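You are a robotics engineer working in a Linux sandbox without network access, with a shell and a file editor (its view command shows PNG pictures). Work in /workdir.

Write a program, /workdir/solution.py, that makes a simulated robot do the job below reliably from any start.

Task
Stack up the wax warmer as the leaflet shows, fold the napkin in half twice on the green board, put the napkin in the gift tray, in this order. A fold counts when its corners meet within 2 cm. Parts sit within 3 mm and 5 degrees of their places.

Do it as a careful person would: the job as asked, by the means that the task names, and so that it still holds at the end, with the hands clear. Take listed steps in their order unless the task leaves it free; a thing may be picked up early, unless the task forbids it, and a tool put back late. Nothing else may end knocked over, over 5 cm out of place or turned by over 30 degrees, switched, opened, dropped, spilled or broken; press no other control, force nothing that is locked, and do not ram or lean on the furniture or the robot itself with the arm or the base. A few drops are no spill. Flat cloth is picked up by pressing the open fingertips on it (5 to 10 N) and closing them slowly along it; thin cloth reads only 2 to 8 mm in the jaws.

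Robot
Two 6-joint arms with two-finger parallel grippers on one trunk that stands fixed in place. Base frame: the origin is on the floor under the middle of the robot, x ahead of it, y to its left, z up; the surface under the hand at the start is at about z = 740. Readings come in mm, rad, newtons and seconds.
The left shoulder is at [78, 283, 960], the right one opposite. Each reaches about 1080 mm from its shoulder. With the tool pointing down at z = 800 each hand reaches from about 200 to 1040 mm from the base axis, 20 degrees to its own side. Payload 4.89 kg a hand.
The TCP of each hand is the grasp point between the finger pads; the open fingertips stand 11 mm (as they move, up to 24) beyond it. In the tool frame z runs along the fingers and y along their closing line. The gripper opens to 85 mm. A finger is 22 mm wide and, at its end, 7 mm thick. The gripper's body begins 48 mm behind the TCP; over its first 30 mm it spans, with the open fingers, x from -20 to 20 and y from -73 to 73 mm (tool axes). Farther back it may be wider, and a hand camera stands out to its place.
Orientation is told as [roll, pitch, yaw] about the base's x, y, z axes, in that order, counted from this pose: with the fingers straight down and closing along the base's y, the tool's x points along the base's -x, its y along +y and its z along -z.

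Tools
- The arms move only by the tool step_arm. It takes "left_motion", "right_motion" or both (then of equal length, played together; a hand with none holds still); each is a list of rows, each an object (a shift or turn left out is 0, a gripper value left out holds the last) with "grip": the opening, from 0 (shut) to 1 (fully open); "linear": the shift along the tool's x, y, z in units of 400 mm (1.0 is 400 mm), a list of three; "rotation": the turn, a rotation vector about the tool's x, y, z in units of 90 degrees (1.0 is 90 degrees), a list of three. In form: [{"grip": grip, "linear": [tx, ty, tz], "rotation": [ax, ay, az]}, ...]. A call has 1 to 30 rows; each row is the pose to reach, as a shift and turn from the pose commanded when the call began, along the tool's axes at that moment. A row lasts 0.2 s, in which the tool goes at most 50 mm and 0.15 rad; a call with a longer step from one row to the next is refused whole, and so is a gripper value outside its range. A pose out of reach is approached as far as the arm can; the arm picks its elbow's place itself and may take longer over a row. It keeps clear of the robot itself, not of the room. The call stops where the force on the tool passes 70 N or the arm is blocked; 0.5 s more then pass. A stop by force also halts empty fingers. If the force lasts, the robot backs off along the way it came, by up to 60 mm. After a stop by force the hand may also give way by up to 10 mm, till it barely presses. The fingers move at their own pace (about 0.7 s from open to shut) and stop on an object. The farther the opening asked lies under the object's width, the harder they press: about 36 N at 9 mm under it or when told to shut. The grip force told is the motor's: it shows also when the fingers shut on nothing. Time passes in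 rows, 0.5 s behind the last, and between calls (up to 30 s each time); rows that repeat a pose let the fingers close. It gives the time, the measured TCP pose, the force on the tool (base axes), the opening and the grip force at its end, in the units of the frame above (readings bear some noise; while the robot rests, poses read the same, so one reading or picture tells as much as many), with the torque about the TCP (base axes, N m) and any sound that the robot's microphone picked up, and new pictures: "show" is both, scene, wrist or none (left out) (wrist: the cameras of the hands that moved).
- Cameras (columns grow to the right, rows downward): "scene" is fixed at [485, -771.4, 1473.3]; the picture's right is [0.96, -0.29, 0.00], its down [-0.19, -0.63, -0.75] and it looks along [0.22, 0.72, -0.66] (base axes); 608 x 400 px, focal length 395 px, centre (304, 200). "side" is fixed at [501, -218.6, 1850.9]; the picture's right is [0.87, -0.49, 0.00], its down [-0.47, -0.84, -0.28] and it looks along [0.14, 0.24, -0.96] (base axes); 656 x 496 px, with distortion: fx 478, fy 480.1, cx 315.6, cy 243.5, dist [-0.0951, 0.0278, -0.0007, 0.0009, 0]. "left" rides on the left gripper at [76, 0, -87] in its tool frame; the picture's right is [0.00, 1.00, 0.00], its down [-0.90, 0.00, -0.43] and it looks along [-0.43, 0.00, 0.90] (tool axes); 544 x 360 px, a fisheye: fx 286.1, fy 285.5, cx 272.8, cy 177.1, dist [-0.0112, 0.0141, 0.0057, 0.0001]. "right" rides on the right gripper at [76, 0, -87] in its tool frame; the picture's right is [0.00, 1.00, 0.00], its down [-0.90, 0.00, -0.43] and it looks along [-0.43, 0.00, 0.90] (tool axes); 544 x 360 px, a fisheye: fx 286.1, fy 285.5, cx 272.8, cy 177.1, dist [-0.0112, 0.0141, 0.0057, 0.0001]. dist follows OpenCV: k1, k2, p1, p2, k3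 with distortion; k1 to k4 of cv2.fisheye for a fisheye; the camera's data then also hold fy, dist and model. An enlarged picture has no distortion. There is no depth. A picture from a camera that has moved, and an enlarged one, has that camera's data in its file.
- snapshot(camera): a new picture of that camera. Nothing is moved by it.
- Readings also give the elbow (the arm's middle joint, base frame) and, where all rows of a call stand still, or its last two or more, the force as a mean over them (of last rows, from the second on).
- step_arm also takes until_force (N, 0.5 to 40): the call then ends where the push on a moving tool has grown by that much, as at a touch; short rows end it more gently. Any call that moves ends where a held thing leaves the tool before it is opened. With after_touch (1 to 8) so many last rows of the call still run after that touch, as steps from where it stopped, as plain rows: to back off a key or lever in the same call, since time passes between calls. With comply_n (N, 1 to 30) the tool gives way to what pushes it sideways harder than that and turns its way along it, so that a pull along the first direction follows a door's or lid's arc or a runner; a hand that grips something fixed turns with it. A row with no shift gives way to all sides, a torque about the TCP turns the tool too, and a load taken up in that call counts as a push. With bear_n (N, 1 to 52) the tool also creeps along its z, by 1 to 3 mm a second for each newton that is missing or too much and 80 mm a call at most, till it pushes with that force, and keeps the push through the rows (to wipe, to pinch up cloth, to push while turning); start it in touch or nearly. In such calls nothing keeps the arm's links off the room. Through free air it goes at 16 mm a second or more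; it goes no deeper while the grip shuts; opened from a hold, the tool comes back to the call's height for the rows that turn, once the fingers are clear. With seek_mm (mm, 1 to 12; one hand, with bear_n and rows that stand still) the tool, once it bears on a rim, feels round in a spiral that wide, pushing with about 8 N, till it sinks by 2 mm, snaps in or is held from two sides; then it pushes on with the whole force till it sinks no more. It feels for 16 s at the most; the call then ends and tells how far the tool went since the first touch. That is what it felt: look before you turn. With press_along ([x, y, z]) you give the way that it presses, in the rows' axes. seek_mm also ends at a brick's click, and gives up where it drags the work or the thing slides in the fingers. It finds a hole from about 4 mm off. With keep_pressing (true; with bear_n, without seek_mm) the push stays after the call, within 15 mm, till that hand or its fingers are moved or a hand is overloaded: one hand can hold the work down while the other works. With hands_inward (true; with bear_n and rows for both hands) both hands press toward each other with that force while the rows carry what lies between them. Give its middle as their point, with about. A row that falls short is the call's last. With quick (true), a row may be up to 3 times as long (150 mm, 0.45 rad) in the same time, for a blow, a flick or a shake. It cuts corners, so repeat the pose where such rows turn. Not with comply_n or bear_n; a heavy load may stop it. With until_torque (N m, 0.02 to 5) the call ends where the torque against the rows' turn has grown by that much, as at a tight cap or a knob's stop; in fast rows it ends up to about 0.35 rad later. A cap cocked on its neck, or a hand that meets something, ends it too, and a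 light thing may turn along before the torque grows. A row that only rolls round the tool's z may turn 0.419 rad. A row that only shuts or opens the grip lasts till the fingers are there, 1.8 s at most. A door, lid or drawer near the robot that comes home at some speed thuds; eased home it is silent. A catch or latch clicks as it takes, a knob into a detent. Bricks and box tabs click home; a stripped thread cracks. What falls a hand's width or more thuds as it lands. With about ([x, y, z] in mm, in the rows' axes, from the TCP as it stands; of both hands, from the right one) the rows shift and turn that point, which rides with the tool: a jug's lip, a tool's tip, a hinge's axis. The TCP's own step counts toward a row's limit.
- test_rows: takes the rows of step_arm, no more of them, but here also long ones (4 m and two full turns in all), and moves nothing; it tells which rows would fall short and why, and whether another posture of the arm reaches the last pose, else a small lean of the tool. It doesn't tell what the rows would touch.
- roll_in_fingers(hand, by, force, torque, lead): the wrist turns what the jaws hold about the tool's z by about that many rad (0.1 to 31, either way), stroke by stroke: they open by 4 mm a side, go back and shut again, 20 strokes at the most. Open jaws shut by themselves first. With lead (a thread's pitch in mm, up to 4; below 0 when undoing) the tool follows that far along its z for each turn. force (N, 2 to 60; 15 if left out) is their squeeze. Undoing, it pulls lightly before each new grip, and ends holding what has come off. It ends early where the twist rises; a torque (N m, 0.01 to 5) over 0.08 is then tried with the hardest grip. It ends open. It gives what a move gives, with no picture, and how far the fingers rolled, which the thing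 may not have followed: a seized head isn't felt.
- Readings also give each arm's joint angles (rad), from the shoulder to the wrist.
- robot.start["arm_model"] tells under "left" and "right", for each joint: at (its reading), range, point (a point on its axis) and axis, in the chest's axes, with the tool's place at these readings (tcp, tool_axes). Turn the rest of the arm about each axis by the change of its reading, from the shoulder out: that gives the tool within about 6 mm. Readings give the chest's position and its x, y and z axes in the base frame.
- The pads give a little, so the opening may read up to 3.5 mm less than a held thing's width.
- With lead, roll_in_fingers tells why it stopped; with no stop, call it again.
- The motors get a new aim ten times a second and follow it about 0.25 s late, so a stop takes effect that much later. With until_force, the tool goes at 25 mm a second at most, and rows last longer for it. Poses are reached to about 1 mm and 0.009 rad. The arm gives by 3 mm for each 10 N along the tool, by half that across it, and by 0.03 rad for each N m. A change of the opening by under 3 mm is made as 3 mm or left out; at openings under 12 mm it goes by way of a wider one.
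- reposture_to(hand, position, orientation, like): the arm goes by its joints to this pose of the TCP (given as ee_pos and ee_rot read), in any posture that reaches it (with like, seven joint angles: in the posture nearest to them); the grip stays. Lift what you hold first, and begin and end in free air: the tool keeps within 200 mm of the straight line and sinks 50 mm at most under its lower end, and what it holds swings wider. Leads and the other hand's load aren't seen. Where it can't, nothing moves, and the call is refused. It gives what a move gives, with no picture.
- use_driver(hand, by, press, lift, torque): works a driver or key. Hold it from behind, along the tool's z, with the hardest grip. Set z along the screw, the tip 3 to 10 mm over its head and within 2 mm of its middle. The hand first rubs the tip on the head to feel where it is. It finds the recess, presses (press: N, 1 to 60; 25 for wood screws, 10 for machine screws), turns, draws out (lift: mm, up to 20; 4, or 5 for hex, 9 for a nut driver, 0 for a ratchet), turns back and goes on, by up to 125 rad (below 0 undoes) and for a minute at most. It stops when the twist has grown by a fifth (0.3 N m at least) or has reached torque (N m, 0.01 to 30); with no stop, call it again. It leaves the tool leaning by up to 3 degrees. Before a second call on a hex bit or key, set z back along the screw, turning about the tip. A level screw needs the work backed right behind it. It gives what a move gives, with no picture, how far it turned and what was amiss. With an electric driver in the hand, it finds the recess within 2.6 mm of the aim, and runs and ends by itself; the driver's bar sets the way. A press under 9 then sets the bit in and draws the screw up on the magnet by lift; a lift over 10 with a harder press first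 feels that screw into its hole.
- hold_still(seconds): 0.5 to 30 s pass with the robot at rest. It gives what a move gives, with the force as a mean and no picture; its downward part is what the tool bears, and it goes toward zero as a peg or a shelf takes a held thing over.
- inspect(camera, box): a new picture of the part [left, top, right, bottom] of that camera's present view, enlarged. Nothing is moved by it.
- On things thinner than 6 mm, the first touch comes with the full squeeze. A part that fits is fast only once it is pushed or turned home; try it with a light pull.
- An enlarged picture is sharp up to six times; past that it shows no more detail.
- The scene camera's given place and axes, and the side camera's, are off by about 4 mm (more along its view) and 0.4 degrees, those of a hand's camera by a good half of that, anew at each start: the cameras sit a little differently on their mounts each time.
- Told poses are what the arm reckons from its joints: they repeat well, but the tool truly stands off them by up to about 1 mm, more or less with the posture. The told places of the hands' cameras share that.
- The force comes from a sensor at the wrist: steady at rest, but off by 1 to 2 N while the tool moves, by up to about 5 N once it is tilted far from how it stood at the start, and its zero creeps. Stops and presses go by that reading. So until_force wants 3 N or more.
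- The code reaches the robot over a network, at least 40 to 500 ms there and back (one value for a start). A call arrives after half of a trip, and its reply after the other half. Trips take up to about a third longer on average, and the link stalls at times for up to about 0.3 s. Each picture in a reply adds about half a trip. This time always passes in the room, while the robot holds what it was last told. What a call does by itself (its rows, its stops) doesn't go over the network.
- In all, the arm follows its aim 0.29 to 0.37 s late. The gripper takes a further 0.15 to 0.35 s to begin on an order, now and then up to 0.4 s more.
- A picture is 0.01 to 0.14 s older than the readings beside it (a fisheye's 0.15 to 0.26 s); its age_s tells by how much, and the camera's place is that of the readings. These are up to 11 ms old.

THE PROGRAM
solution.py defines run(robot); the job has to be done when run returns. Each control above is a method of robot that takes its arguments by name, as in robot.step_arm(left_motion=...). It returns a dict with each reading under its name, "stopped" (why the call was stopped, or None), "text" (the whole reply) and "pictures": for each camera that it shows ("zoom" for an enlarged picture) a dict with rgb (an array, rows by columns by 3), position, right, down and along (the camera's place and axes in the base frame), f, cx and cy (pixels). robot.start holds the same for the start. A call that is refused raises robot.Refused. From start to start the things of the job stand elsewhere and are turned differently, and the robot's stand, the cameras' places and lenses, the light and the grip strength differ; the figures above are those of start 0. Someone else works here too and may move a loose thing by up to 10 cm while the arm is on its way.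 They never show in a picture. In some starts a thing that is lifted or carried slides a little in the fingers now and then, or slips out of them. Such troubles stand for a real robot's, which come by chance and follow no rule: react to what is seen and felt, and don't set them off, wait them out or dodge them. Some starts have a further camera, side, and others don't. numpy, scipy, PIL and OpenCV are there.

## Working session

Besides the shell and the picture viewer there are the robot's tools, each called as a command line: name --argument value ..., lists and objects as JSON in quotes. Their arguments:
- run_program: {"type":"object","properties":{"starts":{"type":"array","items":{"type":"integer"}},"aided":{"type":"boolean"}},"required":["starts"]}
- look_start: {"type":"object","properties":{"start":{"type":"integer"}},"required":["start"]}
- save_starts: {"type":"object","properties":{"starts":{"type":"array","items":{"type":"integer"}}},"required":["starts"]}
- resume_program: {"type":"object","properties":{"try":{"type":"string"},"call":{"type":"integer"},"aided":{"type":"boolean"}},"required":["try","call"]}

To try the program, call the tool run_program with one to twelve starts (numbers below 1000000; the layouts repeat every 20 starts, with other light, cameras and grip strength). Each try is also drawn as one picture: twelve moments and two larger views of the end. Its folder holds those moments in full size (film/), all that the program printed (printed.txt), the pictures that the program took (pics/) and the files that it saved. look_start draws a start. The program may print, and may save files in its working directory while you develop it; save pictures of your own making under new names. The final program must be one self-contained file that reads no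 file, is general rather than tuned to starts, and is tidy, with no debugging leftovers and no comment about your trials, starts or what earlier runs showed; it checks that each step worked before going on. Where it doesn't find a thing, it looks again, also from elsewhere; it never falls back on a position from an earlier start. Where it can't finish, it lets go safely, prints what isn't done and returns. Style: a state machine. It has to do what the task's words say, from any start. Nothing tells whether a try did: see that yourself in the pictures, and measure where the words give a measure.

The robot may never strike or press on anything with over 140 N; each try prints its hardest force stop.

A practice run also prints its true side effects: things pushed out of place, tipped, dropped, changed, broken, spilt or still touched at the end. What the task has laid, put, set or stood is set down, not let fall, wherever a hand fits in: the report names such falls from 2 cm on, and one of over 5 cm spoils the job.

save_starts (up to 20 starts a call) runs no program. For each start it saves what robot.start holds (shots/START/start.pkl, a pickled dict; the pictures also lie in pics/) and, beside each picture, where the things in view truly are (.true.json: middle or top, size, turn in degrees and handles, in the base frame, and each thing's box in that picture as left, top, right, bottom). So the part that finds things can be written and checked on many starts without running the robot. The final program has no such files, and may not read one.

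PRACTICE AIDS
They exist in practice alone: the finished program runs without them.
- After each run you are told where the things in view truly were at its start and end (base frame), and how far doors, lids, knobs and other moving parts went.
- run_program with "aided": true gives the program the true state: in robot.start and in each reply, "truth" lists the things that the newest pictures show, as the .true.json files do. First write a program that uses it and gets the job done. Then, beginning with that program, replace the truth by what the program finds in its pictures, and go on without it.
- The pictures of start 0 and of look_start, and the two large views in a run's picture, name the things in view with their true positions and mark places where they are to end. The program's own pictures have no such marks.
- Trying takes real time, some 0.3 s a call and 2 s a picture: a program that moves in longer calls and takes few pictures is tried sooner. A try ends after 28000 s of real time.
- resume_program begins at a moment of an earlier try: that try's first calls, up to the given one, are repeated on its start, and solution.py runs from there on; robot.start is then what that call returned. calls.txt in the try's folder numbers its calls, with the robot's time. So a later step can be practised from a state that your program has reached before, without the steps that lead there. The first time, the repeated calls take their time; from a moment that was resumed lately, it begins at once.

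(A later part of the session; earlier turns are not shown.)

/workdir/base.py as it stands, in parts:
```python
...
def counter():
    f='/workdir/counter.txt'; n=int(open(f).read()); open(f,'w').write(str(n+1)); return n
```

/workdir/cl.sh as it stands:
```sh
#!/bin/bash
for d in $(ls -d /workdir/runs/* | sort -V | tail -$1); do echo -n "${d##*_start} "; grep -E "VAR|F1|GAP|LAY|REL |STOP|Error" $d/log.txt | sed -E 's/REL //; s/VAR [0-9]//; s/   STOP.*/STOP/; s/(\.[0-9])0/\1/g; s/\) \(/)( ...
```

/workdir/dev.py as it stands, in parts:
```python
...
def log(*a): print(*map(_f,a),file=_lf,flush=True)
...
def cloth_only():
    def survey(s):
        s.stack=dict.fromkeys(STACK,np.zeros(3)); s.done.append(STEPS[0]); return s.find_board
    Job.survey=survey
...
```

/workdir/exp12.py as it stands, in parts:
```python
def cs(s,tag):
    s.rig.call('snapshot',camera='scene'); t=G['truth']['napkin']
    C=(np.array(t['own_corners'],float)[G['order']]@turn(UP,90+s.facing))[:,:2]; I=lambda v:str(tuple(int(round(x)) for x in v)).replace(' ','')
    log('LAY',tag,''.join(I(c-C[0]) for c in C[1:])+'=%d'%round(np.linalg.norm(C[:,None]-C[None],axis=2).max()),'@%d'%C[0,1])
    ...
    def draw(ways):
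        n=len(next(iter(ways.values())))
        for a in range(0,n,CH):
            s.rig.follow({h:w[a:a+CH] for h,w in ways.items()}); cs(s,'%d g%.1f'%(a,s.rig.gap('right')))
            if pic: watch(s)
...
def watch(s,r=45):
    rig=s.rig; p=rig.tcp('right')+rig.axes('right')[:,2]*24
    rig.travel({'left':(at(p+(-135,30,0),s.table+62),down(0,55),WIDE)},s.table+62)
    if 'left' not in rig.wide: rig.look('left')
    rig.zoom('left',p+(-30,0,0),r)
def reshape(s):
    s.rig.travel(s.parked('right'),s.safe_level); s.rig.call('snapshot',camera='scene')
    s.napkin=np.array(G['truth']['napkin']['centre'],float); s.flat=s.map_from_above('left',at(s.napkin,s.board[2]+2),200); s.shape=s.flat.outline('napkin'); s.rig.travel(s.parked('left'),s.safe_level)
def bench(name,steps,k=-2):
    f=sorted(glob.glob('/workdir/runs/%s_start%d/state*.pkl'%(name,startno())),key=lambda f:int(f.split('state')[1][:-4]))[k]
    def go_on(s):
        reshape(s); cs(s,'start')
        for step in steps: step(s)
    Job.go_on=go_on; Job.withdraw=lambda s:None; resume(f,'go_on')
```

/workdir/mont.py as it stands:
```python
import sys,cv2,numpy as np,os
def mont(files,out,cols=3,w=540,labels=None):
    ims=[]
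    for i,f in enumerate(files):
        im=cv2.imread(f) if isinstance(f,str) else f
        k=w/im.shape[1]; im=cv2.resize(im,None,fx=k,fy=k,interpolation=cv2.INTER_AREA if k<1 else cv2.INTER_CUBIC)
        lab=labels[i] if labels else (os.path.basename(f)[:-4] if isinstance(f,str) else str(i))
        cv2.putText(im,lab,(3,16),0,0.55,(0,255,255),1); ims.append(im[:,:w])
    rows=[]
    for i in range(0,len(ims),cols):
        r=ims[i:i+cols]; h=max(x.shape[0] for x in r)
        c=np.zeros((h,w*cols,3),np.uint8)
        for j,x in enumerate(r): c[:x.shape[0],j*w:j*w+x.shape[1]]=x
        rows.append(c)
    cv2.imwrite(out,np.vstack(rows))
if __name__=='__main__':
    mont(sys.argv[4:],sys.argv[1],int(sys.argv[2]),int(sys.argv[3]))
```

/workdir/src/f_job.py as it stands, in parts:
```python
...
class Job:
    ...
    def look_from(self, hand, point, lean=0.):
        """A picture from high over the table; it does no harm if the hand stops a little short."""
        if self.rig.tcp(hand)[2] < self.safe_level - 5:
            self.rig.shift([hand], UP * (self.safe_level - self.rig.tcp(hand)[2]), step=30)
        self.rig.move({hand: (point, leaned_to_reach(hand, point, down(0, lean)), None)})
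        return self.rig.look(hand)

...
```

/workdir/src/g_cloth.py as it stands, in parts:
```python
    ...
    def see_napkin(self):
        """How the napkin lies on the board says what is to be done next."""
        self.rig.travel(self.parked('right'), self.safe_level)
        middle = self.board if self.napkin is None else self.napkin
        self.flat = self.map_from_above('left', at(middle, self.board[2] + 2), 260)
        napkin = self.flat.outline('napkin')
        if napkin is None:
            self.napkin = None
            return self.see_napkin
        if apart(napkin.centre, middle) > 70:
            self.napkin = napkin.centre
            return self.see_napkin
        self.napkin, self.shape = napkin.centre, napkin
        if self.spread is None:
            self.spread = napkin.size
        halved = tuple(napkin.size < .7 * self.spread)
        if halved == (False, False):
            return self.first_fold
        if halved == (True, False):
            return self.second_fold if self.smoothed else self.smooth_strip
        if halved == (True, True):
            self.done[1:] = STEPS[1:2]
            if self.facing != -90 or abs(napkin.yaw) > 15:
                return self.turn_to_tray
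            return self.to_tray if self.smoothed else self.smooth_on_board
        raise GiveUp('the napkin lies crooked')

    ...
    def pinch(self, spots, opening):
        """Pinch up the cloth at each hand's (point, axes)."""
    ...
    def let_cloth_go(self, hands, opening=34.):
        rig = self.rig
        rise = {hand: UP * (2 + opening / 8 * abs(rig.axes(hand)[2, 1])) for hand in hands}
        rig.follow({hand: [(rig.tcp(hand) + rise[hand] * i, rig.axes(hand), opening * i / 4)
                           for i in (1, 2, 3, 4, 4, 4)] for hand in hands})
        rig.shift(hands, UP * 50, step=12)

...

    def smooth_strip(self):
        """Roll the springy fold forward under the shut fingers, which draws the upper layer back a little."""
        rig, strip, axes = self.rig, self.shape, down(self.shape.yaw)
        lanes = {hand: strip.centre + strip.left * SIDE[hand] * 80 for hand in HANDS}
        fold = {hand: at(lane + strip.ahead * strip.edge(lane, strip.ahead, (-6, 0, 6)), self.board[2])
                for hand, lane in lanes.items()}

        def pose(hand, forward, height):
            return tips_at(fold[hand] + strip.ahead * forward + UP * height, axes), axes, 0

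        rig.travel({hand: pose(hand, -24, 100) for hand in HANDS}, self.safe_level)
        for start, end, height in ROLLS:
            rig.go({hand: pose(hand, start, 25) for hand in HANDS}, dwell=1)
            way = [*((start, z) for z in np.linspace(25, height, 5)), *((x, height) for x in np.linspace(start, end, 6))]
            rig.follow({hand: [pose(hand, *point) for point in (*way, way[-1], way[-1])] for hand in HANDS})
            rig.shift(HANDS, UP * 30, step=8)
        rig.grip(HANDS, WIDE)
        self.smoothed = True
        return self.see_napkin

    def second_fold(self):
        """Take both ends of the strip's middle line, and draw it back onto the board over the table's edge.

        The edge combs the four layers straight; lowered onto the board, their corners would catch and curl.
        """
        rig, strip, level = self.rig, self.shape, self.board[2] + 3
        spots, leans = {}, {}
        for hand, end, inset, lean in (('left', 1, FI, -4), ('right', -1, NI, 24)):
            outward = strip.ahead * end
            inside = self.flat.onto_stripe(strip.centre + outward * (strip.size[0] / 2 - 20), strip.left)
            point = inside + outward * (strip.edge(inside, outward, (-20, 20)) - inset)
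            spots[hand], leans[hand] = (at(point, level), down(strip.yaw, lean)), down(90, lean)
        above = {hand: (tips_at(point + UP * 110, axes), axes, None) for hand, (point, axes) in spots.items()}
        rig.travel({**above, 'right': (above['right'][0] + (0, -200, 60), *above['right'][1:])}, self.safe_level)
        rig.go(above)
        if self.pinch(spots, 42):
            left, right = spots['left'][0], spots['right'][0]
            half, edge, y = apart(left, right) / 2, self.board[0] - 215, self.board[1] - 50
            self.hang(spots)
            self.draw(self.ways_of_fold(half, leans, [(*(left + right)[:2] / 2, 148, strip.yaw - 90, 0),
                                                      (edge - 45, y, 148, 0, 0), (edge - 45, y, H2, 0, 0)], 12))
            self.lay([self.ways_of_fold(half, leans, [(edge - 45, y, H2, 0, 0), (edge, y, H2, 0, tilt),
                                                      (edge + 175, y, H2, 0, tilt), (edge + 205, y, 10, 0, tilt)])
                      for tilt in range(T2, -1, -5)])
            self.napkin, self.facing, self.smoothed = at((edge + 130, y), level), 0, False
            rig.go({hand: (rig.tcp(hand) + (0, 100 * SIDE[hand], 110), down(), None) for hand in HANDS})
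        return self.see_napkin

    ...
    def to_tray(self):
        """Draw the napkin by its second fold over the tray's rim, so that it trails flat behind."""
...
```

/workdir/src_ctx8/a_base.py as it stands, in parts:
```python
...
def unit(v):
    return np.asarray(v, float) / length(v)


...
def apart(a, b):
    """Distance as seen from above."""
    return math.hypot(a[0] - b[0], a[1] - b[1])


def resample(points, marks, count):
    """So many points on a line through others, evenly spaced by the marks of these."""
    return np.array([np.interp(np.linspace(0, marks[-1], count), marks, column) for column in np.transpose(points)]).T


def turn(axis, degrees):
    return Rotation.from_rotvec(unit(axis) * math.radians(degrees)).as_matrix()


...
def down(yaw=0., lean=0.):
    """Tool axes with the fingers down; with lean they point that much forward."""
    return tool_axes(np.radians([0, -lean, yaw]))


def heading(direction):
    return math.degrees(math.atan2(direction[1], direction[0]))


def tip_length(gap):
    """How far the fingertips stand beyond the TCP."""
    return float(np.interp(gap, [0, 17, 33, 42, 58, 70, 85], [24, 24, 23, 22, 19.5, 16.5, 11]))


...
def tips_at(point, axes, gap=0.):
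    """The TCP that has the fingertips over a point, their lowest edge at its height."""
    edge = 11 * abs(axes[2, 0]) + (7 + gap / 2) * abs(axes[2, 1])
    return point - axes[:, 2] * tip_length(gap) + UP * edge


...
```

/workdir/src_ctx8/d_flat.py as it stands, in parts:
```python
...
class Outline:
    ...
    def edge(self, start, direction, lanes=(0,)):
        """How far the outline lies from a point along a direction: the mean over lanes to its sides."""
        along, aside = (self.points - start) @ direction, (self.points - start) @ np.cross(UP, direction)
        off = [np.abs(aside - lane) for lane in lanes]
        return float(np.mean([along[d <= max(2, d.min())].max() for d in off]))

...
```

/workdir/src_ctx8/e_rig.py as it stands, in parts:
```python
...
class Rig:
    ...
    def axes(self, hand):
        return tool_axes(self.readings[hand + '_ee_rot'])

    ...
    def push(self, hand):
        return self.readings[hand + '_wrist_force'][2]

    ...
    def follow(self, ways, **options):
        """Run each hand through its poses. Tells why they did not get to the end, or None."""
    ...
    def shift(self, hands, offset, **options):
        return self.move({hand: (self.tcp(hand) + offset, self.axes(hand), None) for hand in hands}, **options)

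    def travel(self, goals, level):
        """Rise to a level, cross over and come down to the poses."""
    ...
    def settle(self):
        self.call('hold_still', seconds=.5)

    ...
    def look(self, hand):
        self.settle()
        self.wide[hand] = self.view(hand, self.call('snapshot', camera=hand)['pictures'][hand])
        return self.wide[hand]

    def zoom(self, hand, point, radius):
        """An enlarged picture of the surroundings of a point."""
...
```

resume_program --try "075_start1122" --call 76 --aided true

```text
start 1122: the program ran to its end; ended at 210 s after 60 calls; force stops 0; side effects: none; picture: runs/079_start1122/film.png
truly, at the start (base frame, mm): warmer foot middle [743.0, 181.0, 750.0], turned 16.0 degrees; tealight cup middle [598.0, 156.0, 749.0], turned 165.0 degrees; tealight middle [848.0, 404.0, 756.0], turned -18.0 degrees; warmer sleeve middle [710.0, 287.0, 775.0], turned -91.0 degrees; copper collar middle [896.0, 222.0, 749.0], turned 101.0 degrees; melting dish middle [928.0, 312.0, 750.0], turned 38.0 degrees; wax tart middle [628.0, 260.0, 748.0], turned 148.0 degrees; pierced dome middle [624.0, 411.0, 760.0], turned 13.0 degrees; napkin middle [749.0, -82.0, 744.0], its own corners [[588.0, 46.0, 745.0], [619.0, -233.0, 745.0], [902.0, -206.0, 745.0], [870.0, 74.0, 745.0]], 100% lying open; green board top [760.0, -70.0, 744.0], turned -90.0 degrees; gift tray top [684.0, -377.0, 745.0], turned -92.0 degrees; gift tray middle [684.0, -377.0, 751.0], turned -92.0 degrees
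truly, at the end (base frame, mm): warmer foot middle [743.0, 181.0, 750.0], turned 16.0 degrees; tealight cup middle [598.0, 156.0, 749.0], turned 165.0 degrees; tealight middle [848.0, 404.0, 756.0], turned -18.0 degrees; warmer sleeve middle [710.0, 287.0, 775.0], turned -91.0 degrees; copper collar middle [896.0, 222.0, 749.0], turned 101.0 degrees; melting dish middle [928.0, 312.0, 750.0], turned 38.0 degrees; wax tart middle [628.0, 260.0, 748.0], turned 148.0 degrees; pierced dome middle [624.0, 411.0, 760.0], turned 13.0 degrees; napkin middle [698.0, -121.0, 747.0], its own corners [[627.0, -199.0, 746.0], [636.0, -185.0, 745.0], [630.0, -177.0, 745.0], [626.0, -187.0, 745.0]], 28% lying open; green board top [760.0, -70.0, 744.0], turned -90.0 degrees; gift tray top [684.0, -377.0, 745.0], turned -92.0 degrees; gift tray middle [684.0, -377.0, 751.0], turned -92.0 degrees; warmer leaflet middle [1106.0, 159.0, 873.0], turned -90.0 degrees
Done: stack the wax warmer
NOT DONE: fold the napkin twice
NOT DONE: put the napkin in the gift tray
```

```bash
cd /workdir; ./cl.sh 1 1200 | tr '|' '\n'; d=$(ls -d runs/* | sort -V | tail -1); python3 mont.py view/a.png 4 280 $d/pics/*zoom.png
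```

```text
1122 LAY start (2,5)(-282,6)(-279,6)=284 @-612
LAY 0 FL (0,0) FR (0,0) f1 (-5,2,0)(0,3,0) g85.2,85.2
LAY press FL (1,-2) FR (4,0) f1 (-5,4,1)(-1,2,0) g42.8,42.8
LAY c26 FL (2,-11) FR (6,7) f1 (-5,4,0)(-3,3,1) g25.7,25.7
LAY c14 FL (1,-17) FR (4,14) f1 (-5,4,0)(-2,3,1) g13.9,13.3
LAY c7 FL (3,-18) FR (5,15) f1 (-5,4,0)(0,-1,1) g5.9,5.6
LAY c0 FL (5,-18) FR (5,15) f1 (-5,4,0)(0,-1,1) g2.8,3.1
LAY h15 FL (2,-21) FR (6,15) f1 (-7,3,0)(0,-1,1) g2.8,2.8
LAY h40 FL (-3,-36) FR (5,29) f1 (-6,1,0)(0,0,1) g2.8,2.8
LAY h146 FL (-2,-138) FR (14,125) f1 (-9,1,5)(-7,-2,8) g2.8,2.8
LAY laid (-12,-1)(10,-4)(2,-10)=22 @-626
```

View /workdir/view/a.png

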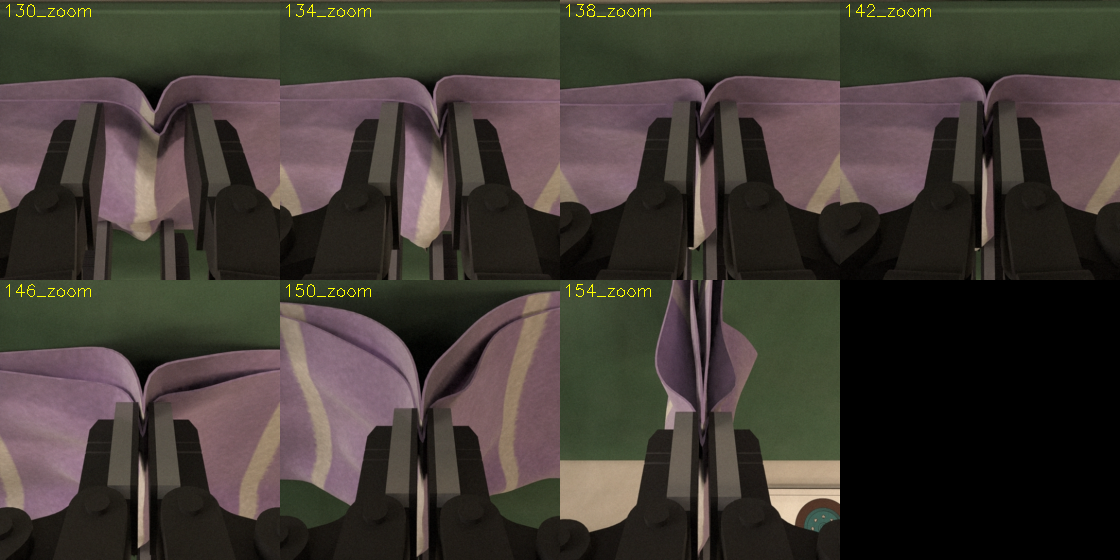

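```bash
cd /workdir; cat >> exp13.py <<'E'
def pinch_carry(s,yaw=90,inset=18,opening=42,high=62,spread=True,tilt=0,xo=0):
    rig,n=s.rig,s.shape; axes=down(n.yaw+yaw); log('LAY V',(yaw,inset,opening,high,spread,tilt,xo))
    spot=at(n.centre-n.left*(n.edge(n.centre,-n.left,(-10,0,10))-inset)+n.ahead*xo,s.board[2]+5)
    rig.travel({'right':(tips_at(spot+UP*100,axes),axes,opening)},s.safe_level)
    if not s.pinch({'right':(spot,axes)},opening): return
    cs(s,'pinched')
    grip=rig.tcp('right')+rig.axes('right')[:,2]*tip_length(0)
    goal=at(s.tray.centre-s.tray.left*(73-inset)+s.tray.ahead*xo,s.table+12); dist=apart(grip,goal); way=[]
    for share in np.linspace(0,1,int(dist/9)+1)[1:]:
        h=np.interp(share*dist,[0,50,dist-70,dist],[grip[2],s.table+high,s.table+high,goal[2]])
        t=np.interp(share*dist,[0,50,dist-70,dist],[0,tilt,tilt,0])
        a=turn(UP,n.yaw+(s.tray.yaw-n.yaw)*share)@turn(AHEAD,t)@down(yaw)
        way.append((tips_at(at(grip+(goal-grip)*(min(1,2*share),share,0),h),a),a,None))
    s.draw({'right':way[:10]}); cs(s,'up'); watch(s,70); s.draw({'right':way[10:]}); cs(s,'down')
    if spread:
        rig.shift(['right'],-UP*10,step=3,until_force=3); rig.settle(); a=rig.axes('right')
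        rig.follow({'right':[(rig.tcp('right')+a[:,2]*(24-tip_length(g)),a,g) for g in (*np.arange(14,opening+1,4),opening,opening,opening)]}); cs(s,'spread')
        rig.shift(['right'],UP*50,step=10)
    else: s.let_cloth_go(['right'])
    cs(s,'off'); rig.grip(['right'],WIDE); s.look_from('right',at(s.tray.centre+(20,0,0),s.table+200)); rig.zoom('right',at(s.tray.centre,s.table+8),110)
def nxt(V):
    k=int(open('/workdir/counter.txt').read()); open('/workdir/counter.txt','w').write(str(k+1)); return V[k%len(V)]
E
echo 0 > counter.txt
cat > solution.py <<'E'
import glob,sys
exec(''.join(open(f).read() for f in sorted(glob.glob('/workdir/src/*.py'))))
exec(open('/workdir/dev.py').read()); exec(open('/workdir/exp12.py').read()); exec(open('/workdir/exp13.py').read())
def go(s): pinch_carry(s,**nxt([dict(yaw=90,inset=18),dict(yaw=0,inset=36)]))
bench('077',[go],4)
E
ls runs/077_start1124/*.pkl
```

```text
runs/077_start1124/data.pkl
runs/077_start1124/state122.pkl
runs/077_start1124/state139.pkl
runs/077_start1124/state160.pkl
runs/077_start1124/state189.pkl
runs/077_start1124/state54.pkl
runs/077_start1124/state76.pkl
runs/077_start1124/state94.pkl
```

resume_program --try "077_start1122" --call 160 --aided true

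```text
start 1122: the program ran to its end; ended at 375 s after 42 calls; force stops 0; side effects: none; picture: runs/080_start1122/film.png
truly, at the start (base frame, mm): warmer foot middle [743.0, 181.0, 750.0], turned 16.0 degrees; tealight cup middle [598.0, 156.0, 749.0], turned 165.0 degrees; tealight middle [848.0, 404.0, 756.0], turned -18.0 degrees; warmer sleeve middle [710.0, 287.0, 775.0], turned -91.0 degrees; copper collar middle [896.0, 222.0, 749.0], turned 101.0 degrees; melting dish middle [928.0, 312.0, 750.0], turned 38.0 degrees; wax tart middle [628.0, 260.0, 748.0], turned 148.0 degrees; pierced dome middle [624.0, 411.0, 760.0], turned 13.0 degrees; napkin middle [749.0, -82.0, 744.0], its own corners [[588.0, 46.0, 745.0], [619.0, -233.0, 745.0], [902.0, -206.0, 745.0], [870.0, 74.0, 745.0]], 100% lying open; green board top [760.0, -70.0, 744.0], turned -90.0 degrees; gift tray top [684.0, -377.0, 745.0], turned -92.0 degrees; gift tray middle [684.0, -377.0, 751.0], turned -92.0 degrees
truly, at the end (base frame, mm): warmer foot middle [743.0, 181.0, 750.0], turned 16.0 degrees; tealight cup middle [598.0, 156.0, 749.0], turned 165.0 degrees; tealight middle [848.0, 404.0, 756.0], turned -18.0 degrees; warmer sleeve middle [710.0, 287.0, 775.0], turned -91.0 degrees; copper collar middle [896.0, 222.0, 749.0], turned 101.0 degrees; melting dish middle [928.0, 312.0, 750.0], turned 38.0 degrees; wax tart middle [628.0, 260.0, 748.0], turned 148.0 degrees; pierced dome middle [624.0, 411.0, 760.0], turned 13.0 degrees; napkin middle [686.0, -383.0, 752.0], its own corners [[609.0, -343.0, 746.0], [619.0, -326.0, 746.0], [615.0, -322.0, 746.0], [629.0, -316.0, 748.0]], 24% lying open; green board top [760.0, -70.0, 744.0], turned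 -90.0 degrees; gift tray top [684.0, -377.0, 745.0], turned -92.0 degrees; gift tray middle [684.0, -377.0, 751.0], turned -92.0 degrees
Done: stack the wax warmer
Done: fold the napkin twice
NOT DONE: put the napkin in the gift tray
```

resume_program --try "077_start1122" --call 160 --aided true

```text
start 1122: the program ran to its end; ended at 373 s after 42 calls; force stops 0; side effects: none; picture: runs/081_start1122/film.png
truly, at the start (base frame, mm): warmer foot middle [743.0, 181.0, 750.0], turned 16.0 degrees; tealight cup middle [598.0, 156.0, 749.0], turned 165.0 degrees; tealight middle [848.0, 404.0, 756.0], turned -18.0 degrees; warmer sleeve middle [710.0, 287.0, 775.0], turned -91.0 degrees; copper collar middle [896.0, 222.0, 749.0], turned 101.0 degrees; melting dish middle [928.0, 312.0, 750.0], turned 38.0 degrees; wax tart middle [628.0, 260.0, 748.0], turned 148.0 degrees; pierced dome middle [624.0, 411.0, 760.0], turned 13.0 degrees; napkin middle [749.0, -82.0, 744.0], its own corners [[588.0, 46.0, 745.0], [619.0, -233.0, 745.0], [902.0, -206.0, 745.0], [870.0, 74.0, 745.0]], 100% lying open; green board top [760.0, -70.0, 744.0], turned -90.0 degrees; gift tray top [684.0, -377.0, 745.0], turned -92.0 degrees; gift tray middle [684.0, -377.0, 751.0], turned -92.0 degrees
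truly, at the end (base frame, mm): warmer foot middle [743.0, 181.0, 750.0], turned 16.0 degrees; tealight cup middle [598.0, 156.0, 749.0], turned 165.0 degrees; tealight middle [848.0, 404.0, 756.0], turned -18.0 degrees; warmer sleeve middle [710.0, 287.0, 775.0], turned -91.0 degrees; copper collar middle [896.0, 222.0, 749.0], turned 101.0 degrees; melting dish middle [928.0, 312.0, 750.0], turned 38.0 degrees; wax tart middle [628.0, 260.0, 748.0], turned 148.0 degrees; pierced dome middle [624.0, 411.0, 760.0], turned 13.0 degrees; napkin middle [685.0, -373.0, 750.0], its own corners [[614.0, -315.0, 748.0], [625.0, -289.0, 746.0], [621.0, -300.0, 746.0], [624.0, -317.0, 748.0]], 26% lying open; green board top [760.0, -70.0, 744.0], turned -90.0 degrees; gift tray top [684.0, -377.0, 745.0], turned -92.0 degrees; gift tray middle [684.0, -377.0, 751.0], turned -92.0 degrees
Done: stack the wax warmer
Done: fold the napkin twice
NOT DONE: put the napkin in the gift tray
```

```bash
cd /workdir; ./cl.sh 2 1200; python3 mont.py view/a.png 4 280 $(for d in $(ls -d runs/* | sort -V | tail -2); do ls $d/pics/*zoom.png; done)
```

```text
1122 LAY start (-8,0)(-6,6)(-6,-4)=10 @-24|LAY V (90, 18, 42, 62, True, 0, 0)|g7.8|LAY pinched (-1,-5)(-6,4)(-6,-5)=10 @-33|LAY up (-7,-27)(-9,1)(-7,-8)=28 @-143|LAY down (-18,-32)(-13,-5)(-10,-9)=37 @-315|LAY spread (-20,-28)(-15,-6)(-11,-11)=34 @-316|LAY off (-20,-27)(-14,-6)(-10,-10)=34 @-316|
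1122 LAY start (-8,0)(-6,6)(-6,-4)=10 @-24|LAY V (0, 36, 42, 62, True, 0, 0)|g6.8|LAY pinched (-10,-5)(-4,16)(-5,7)=22 @-36|LAY up (-12,-5)(-3,18)(0,23)=30 @-150|LAY down (-13,-6)(-3,18)(0,30)=38 @-320|LAY spread (-10,3)(-3,17)(1,28)=28 @-317|LAY off (-10,2)(-3,17)(1,28)=28 @-317|
```

View /workdir/view/a.png

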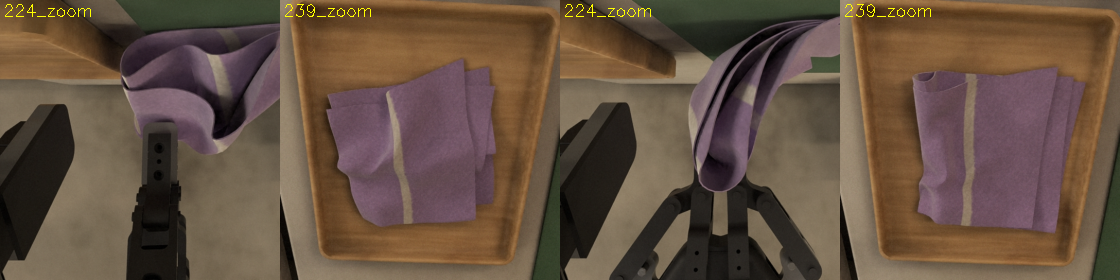

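```bash
cd /workdir; cat >> exp13.py <<'E'
def proll(s,p0,p1,h0,h1,floor=None,gap=0,yaw=0):
    rig,n=s.rig,s.shape; axes=down(n.yaw+yaw); floor=s.board[2] if floor is None else floor
    m=at(n.centre+n.ahead*n.edge(n.centre,n.ahead,(-40,-30))-n.left*n.edge(n.centre,-n.left,(30,40)),floor)
    a,b=(m+n.ahead*x+n.left*y for x,y in (p0,p1)); pose=lambda p:(tips_at(p,axes,gap),axes,gap)
    if rig.tcp('right')[2]>s.safe_level-10: rig.travel({'right':pose(a+UP*100)},s.safe_level)
    rig.go({'right':pose(a+UP*32)},dwell=1)
    way=[*np.linspace(a+UP*32,a+UP*h0,6),*np.linspace(a+UP*h0,b+UP*h1,8),b+UP*h1,b+UP*h1]
    rig.follow({'right':[pose(p) for p in way]}); F=rig.push('right')
    rig.shift(['right'],UP*40,step=8); cs(s,('%s F%.1f'%((p0,p1,h0,h1),F)).replace(' ',''))
E
cat > solution.py <<'E'
import glob,sys
exec(''.join(open(f).read() for f in sorted(glob.glob('/workdir/src/*.py'))))
exec(open('/workdir/dev.py').read()); exec(open('/workdir/exp12.py').read()); exec(open('/workdir/exp13.py').read())
def go(s):
    for h in (14,11,9,7,5): proll(s,(-30,125),(-14,125),h,h)
    s.rig.grip(['right'],WIDE); reshape(s); s.to_tray(); cs(s,'off')
bench('075',[go],3)
E
ls runs/075_start1124/*.pkl runs/075_start1138/*.pkl runs/075_start1130/*.pkl | xargs -n1 basename | tr '\n' ' '
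```

```text
data.pkl state106.pkl state123.pkl state138.pkl state167.pkl state54.pkl state76.pkl data.pkl state120.pkl state136.pkl state151.pkl state180.pkl state68.pkl state90.pkl data.pkl state104.pkl state121.pkl state136.pkl state165.pkl state54.pkl state76.pkl 
```

resume_program --try "075_start1122" --call 121 --aided true

```text
start 1122: the program ran to its end; ended at 341 s after 66 calls; force stops 0; side effects: none; picture: runs/082_start1122/film.png
truly, at the start (base frame, mm): warmer foot middle [743.0, 181.0, 750.0], turned 16.0 degrees; tealight cup middle [598.0, 156.0, 749.0], turned 165.0 degrees; tealight middle [848.0, 404.0, 756.0], turned -18.0 degrees; warmer sleeve middle [710.0, 287.0, 775.0], turned -91.0 degrees; copper collar middle [896.0, 222.0, 749.0], turned 101.0 degrees; melting dish middle [928.0, 312.0, 750.0], turned 38.0 degrees; wax tart middle [628.0, 260.0, 748.0], turned 148.0 degrees; pierced dome middle [624.0, 411.0, 760.0], turned 13.0 degrees; napkin middle [749.0, -82.0, 744.0], its own corners [[588.0, 46.0, 745.0], [619.0, -233.0, 745.0], [902.0, -206.0, 745.0], [870.0, 74.0, 745.0]], 100% lying open; green board top [760.0, -70.0, 744.0], turned -90.0 degrees; gift tray top [684.0, -377.0, 745.0], turned -92.0 degrees; gift tray middle [684.0, -377.0, 751.0], turned -92.0 degrees
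truly, at the end (base frame, mm): warmer foot middle [743.0, 181.0, 750.0], turned 16.0 degrees; tealight cup middle [598.0, 156.0, 749.0], turned 165.0 degrees; tealight middle [848.0, 404.0, 756.0], turned -18.0 degrees; warmer sleeve middle [710.0, 287.0, 775.0], turned -91.0 degrees; copper collar middle [896.0, 222.0, 749.0], turned 101.0 degrees; melting dish middle [928.0, 312.0, 750.0], turned 38.0 degrees; wax tart middle [628.0, 260.0, 748.0], turned 148.0 degrees; pierced dome middle [624.0, 411.0, 760.0], turned 13.0 degrees; napkin middle [692.0, -369.0, 748.0], its own corners [[618.0, -297.0, 747.0], [618.0, -311.0, 746.0], [639.0, -296.0, 746.0], [630.0, -295.0, 746.0]], 27% lying open; green board top [760.0, -70.0, 744.0], turned -90.0 degrees; gift tray top [684.0, -377.0, 745.0], turned -92.0 degrees; gift tray middle [684.0, -377.0, 751.0], turned -92.0 degrees; wax tablet middle [755.0, 670.0, 789.0], turned -82.0 degrees
Done: stack the wax warmer
Done: fold the napkin twice
NOT DONE: put the napkin in the gift tray
```

```bash
cd /workdir; ./cl.sh 1 1200 | tr '|' '\n'
```

```text
1122 LAY start (-11,-2)(12,1)(-2,-16)=23 @-19
LAY ((-30,125),(-14,125),14,14)F-0.6 (-8,1)(11,0)(-4,-17)=23 @-16
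LAY ((-30,125),(-14,125),11,11)F-0.5 (-7,3)(10,0)(-9,-19)=27 @-13
LAY ((-30,125),(-14,125),9,9)F0.0 (-6,5)(8,-2)(-15,-23)=31 @-8
LAY ((-30,125),(-14,125),7,7)F-0.4 (-5,4)(8,-2)(-15,-24)=32 @-7
LAY ((-30,125),(-14,125),5,5)F-0.1 (-5,5)(8,-3)(-17,-22)=31 @0
g1.9
x (-5,5)(8,-3)(-17,-22)=31 @18
LAY off (-12,-2)(9,-1)(-12,-16)=26 @-295
```

```bash
cd /workdir; cat >> exp13.py <<'E'
def corner_carry(s,inset=40,opening=42,high=56,spread=True,tilt=0):
    rig,n=s.rig,s.shape; log('LAY V',(inset,opening,high,spread,tilt))
    out=unit(-n.ahead-n.left); corner=n.centre-n.ahead*n.edge(n.centre,-n.ahead,(40,50))-n.left*n.edge(n.centre,-n.left,(-40,-50))
    spot=at(corner-out*inset,s.board[2]+4); h0=heading(out)+180; axes=down(h0)
    rig.travel({'right':(tips_at(spot+UP*100,axes),axes,opening)},s.safe_level)
    if not s.pinch({'right':(spot,axes)},opening): return
    cs(s,'pinched'); rig.look('right'); rig.zoom('right',spot,70)
    grip=rig.tcp('right')+rig.axes('right')[:,2]*tip_length(0); T=s.tray
    back=unit(T.ahead+T.left); goal=T.centre-back*(103-inset)
    keys=np.array([(*grip,h0),(*at(grip+out*30,s.table+high),h0),(*at(goal+back*110+T.left*70,s.table+high),70),(*at(goal+back*110,s.table+high),55),(*at(goal+back*50,s.table+high-15),45+T.yaw),(*at(goal,s.table+12),45+T.yaw)])
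    marks=np.cumsum([0,*np.linalg.norm(np.diff(keys[:,:3],axis=0),axis=1)]); way=[]
    for p in resample(keys,marks,int(marks[-1]/9))[1:]: a=down(p[3]); way.append((tips_at(p[:3],a),a,None))
    k=len(way)//2
    s.draw({'right':way[:k]}); cs(s,'up'); watch(s,90); s.draw({'right':way[k:]}); cs(s,'down')
    if spread:
        rig.shift(['right'],-UP*10,step=3,until_force=3); rig.settle(); a=rig.axes('right')
        rig.follow({'right':[(rig.tcp('right')+a[:,2]*(24-tip_length(g)),a,g) for g in (*np.arange(14,opening+1,4),opening,opening,opening)]}); cs(s,'spread')
        rig.shift(['right'],UP*50,step=10)
    else: s.let_cloth_go(['right'])
    cs(s,'off'); rig.grip(['right'],WIDE); s.look_from('right',at(s.tray.centre+(20,0,0),s.table+200)); rig.zoom('right',at(s.tray.centre,s.table+8),110)
E
cat > solution.py <<'E'
import glob,sys
exec(''.join(open(f).read() for f in sorted(glob.glob('/workdir/src/*.py'))))
exec(open('/workdir/dev.py').read()); exec(open('/workdir/exp12.py').read()); exec(open('/workdir/exp13.py').read())
def go(s): corner_carry(s)
bench('075',[go],2)
E
cat > zm.sh <<'E'
#!/bin/bash
python3 /workdir/mont.py /workdir/view/a.png $2 ${3:-280} $(for d in $(ls -d /workdir/runs/* | sort -V | tail -$1); do ls $d/pics/*zoom.png; done)
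E
chmod +x zm.sh
```

```text
(no output)
```

resume_program --try "075_start1122" --call 104 --aided true

```text
start 1122: the program ran to its end; ended at 258 s after 45 calls; force stops 0; side effects: none; picture: runs/083_start1122/film.png
truly, at the start (base frame, mm): warmer foot middle [743.0, 181.0, 750.0], turned 16.0 degrees; tealight cup middle [598.0, 156.0, 749.0], turned 165.0 degrees; tealight middle [848.0, 404.0, 756.0], turned -18.0 degrees; warmer sleeve middle [710.0, 287.0, 775.0], turned -91.0 degrees; copper collar middle [896.0, 222.0, 749.0], turned 101.0 degrees; melting dish middle [928.0, 312.0, 750.0], turned 38.0 degrees; wax tart middle [628.0, 260.0, 748.0], turned 148.0 degrees; pierced dome middle [624.0, 411.0, 760.0], turned 13.0 degrees; napkin middle [749.0, -82.0, 744.0], its own corners [[588.0, 46.0, 745.0], [619.0, -233.0, 745.0], [902.0, -206.0, 745.0], [870.0, 74.0, 745.0]], 100% lying open; green board top [760.0, -70.0, 744.0], turned -90.0 degrees; gift tray top [684.0, -377.0, 745.0], turned -92.0 degrees; gift tray middle [684.0, -377.0, 751.0], turned -92.0 degrees
truly, at the end (base frame, mm): warmer foot middle [743.0, 181.0, 750.0], turned 16.0 degrees; tealight cup middle [598.0, 156.0, 749.0], turned 165.0 degrees; tealight middle [848.0, 404.0, 756.0], turned -18.0 degrees; warmer sleeve middle [710.0, 287.0, 775.0], turned -91.0 degrees; copper collar middle [896.0, 222.0, 749.0], turned 101.0 degrees; melting dish middle [928.0, 312.0, 750.0], turned 38.0 degrees; wax tart middle [628.0, 260.0, 748.0], turned 148.0 degrees; pierced dome middle [624.0, 411.0, 760.0], turned 13.0 degrees; napkin middle [693.0, -282.0, 755.0], its own corners [[624.0, -443.0, 755.0], [643.0, -194.0, 745.0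], [654.0, -181.0, 745.0], [632.0, -190.0, 755.0]], 37% lying open; green board top [760.0, -70.0, 744.0], turned -90.0 degrees; gift tray top [684.0, -377.0, 745.0], turned -92.0 degrees; gift tray middle [684.0, -377.0, 751.0], turned -92.0 degrees
Done: stack the wax warmer
NOT DONE: fold the napkin twice
NOT DONE: put the napkin in the gift tray
```

resume_program --try "075_start1124" --call 106 --aided true

```text
start 1124: the program ran to its end; ended at 289 s after 45 calls; force stops 0; side effects: none; picture: runs/084_start1124/film.png
truly, at the start (base frame, mm): warmer foot middle [710.0, 198.0, 750.0], turned -101.0 degrees; tealight cup middle [586.0, 279.0, 749.0], turned 157.0 degrees; tealight middle [853.0, 237.0, 756.0], turned 144.0 degrees; warmer sleeve middle [808.0, 434.0, 775.0], turned -10.0 degrees; copper collar middle [771.0, 308.0, 749.0], turned -12.0 degrees; melting dish middle [863.0, 341.0, 750.0], turned 36.0 degrees; wax tart middle [526.0, 217.0, 748.0], turned 88.0 degrees; pierced dome middle [598.0, 404.0, 760.0], turned 116.0 degrees; napkin middle [735.0, -79.0, 744.0], its own corners [[593.0, 70.0, 745.0], [585.0, -211.0, 745.0], [869.0, -223.0, 745.0], [876.0, 58.0, 745.0]], 100% lying open; green board top [710.0, -70.0, 744.0], turned -90.0 degrees; gift tray top [743.0, -371.0, 745.0], turned -91.0 degrees; warmer leaflet middle [1050.0, 100.0, 873.0], turned -85.0 degrees; gift tray middle [743.0, -371.0, 751.0], turned -91.0 degrees; wax tablet middle [705.0, 670.0, 789.0], turned -82.0 degrees; folded class t-shirt middle [752.0, 677.0, 771.0], turned -89.0 degrees; folded class t-shirt middle [744.0, 669.0, 750.0], turned -91.0 degrees
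truly, at the end (base frame, mm): warmer foot middle [710.0, 198.0, 750.0], turned -101.0 degrees; tealight cup middle [586.0, 279.0, 749.0], turned 157.0 degrees; tealight middle [853.0, 237.0, 756.0], turned 144.0 degrees; warmer sleeve middle [808.0, 434.0, 775.0], turned -10.0 degrees; copper collar middle [771.0, 308.0, 749.0], turned -12.0 degrees; melting dish middle [863.0, 341.0, 750.0], turned 36.0 degrees; wax tart middle [526.0, 217.0, 748.0], turned 88.0 degrees; pierced dome middle [598.0, 404.0, 760.0], turned 116.0 degrees; napkin middle [717.0, -282.0, 756.0], its own corners [[673.0, -442.0, 772.0], [646.0, -203.0, 745.0], [651.0, -194.0, 745.0], [640.0, -207.0, 754.0]], 35% lying open; green board top [710.0, -70.0, 744.0], turned -90.0 degrees; gift tray top [743.0, -371.0, 745.0], turned -91.0 degrees; gift tray middle [743.0, -371.0, 751.0], turned -91.0 degrees
Done: stack the wax warmer
NOT DONE: fold the napkin twice
NOT DONE: put the napkin in the gift tray
```

```bash
cd /workdir; ./cl.sh 2 1200; ./zm.sh 2 3
```

```text
1122 LAY start (-11,-2)(12,0)(-2,-17)=23 @-625|LAY V (40, 42, 56, True, 0)|g2.5|LAY pinched (6,-10)(10,-1)(-1,-14)=17 @-628|LAY up (-107,-101)(12,-6)(-2,-17)=152 @-616|LAY down (-243,3)(12,-24)(-1,-13)=256 @-630|LAY spread (-248,13)(9,-22)(-4,-11)=259 @-632|LAY off (-253,8)(9,-22)(-4,-11)=264 @-632|
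1124 LAY start (-11,-2)(8,0)(-2,-11)=19 @-574|LAY V (40, 42, 56, True, 0)|g2.3|LAY pinched (6,-14)(6,-3)(-2,-11)=15 @-575|LAY up (-93,-156)(6,-3)(-3,-9)=182 @-567|LAY down (-228,-39)(15,-13)(5,-7)=244 @-639|LAY spread (-225,-21)(13,-11)(4,-6)=238 @-640|LAY off (-235,-33)(13,-11)(4,-6)=249 @-640|
```

View /workdir/view/a.png

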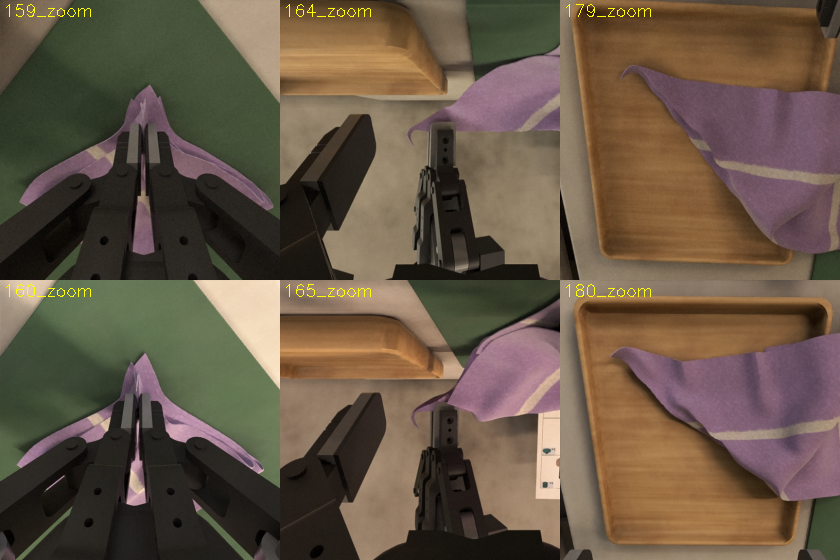

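```bash
cd /workdir; python3 - <<'E'
s=open('src/g_cloth.py').read()
a=s.index('    def smooth_strip(self):'); b=s.index('    def second_fold(self):')
s=s[:a]+s[b:]
s=s.replace("return self.second_fold if self.smoothed else self.smooth_strip","return self.second_fold")
s=s.replace("self.napkin, self.facing, self.smoothed = at((edge + 130, y), level), 0, False","self.napkin, self.facing = at((edge + 130, y), level), 0")
open('src/g_cloth.py','w').write(s)
E
cat > solution.py <<'E'
import glob,sys
exec(''.join(open(f).read() for f in sorted(glob.glob('/workdir/src/*.py'))))
exec(open('/workdir/dev.py').read())
H2=20; T2=30; FI=12; NI=24
Job.MOST_VISITS=4; cloth_only()
E
```

```text
(no output)
```

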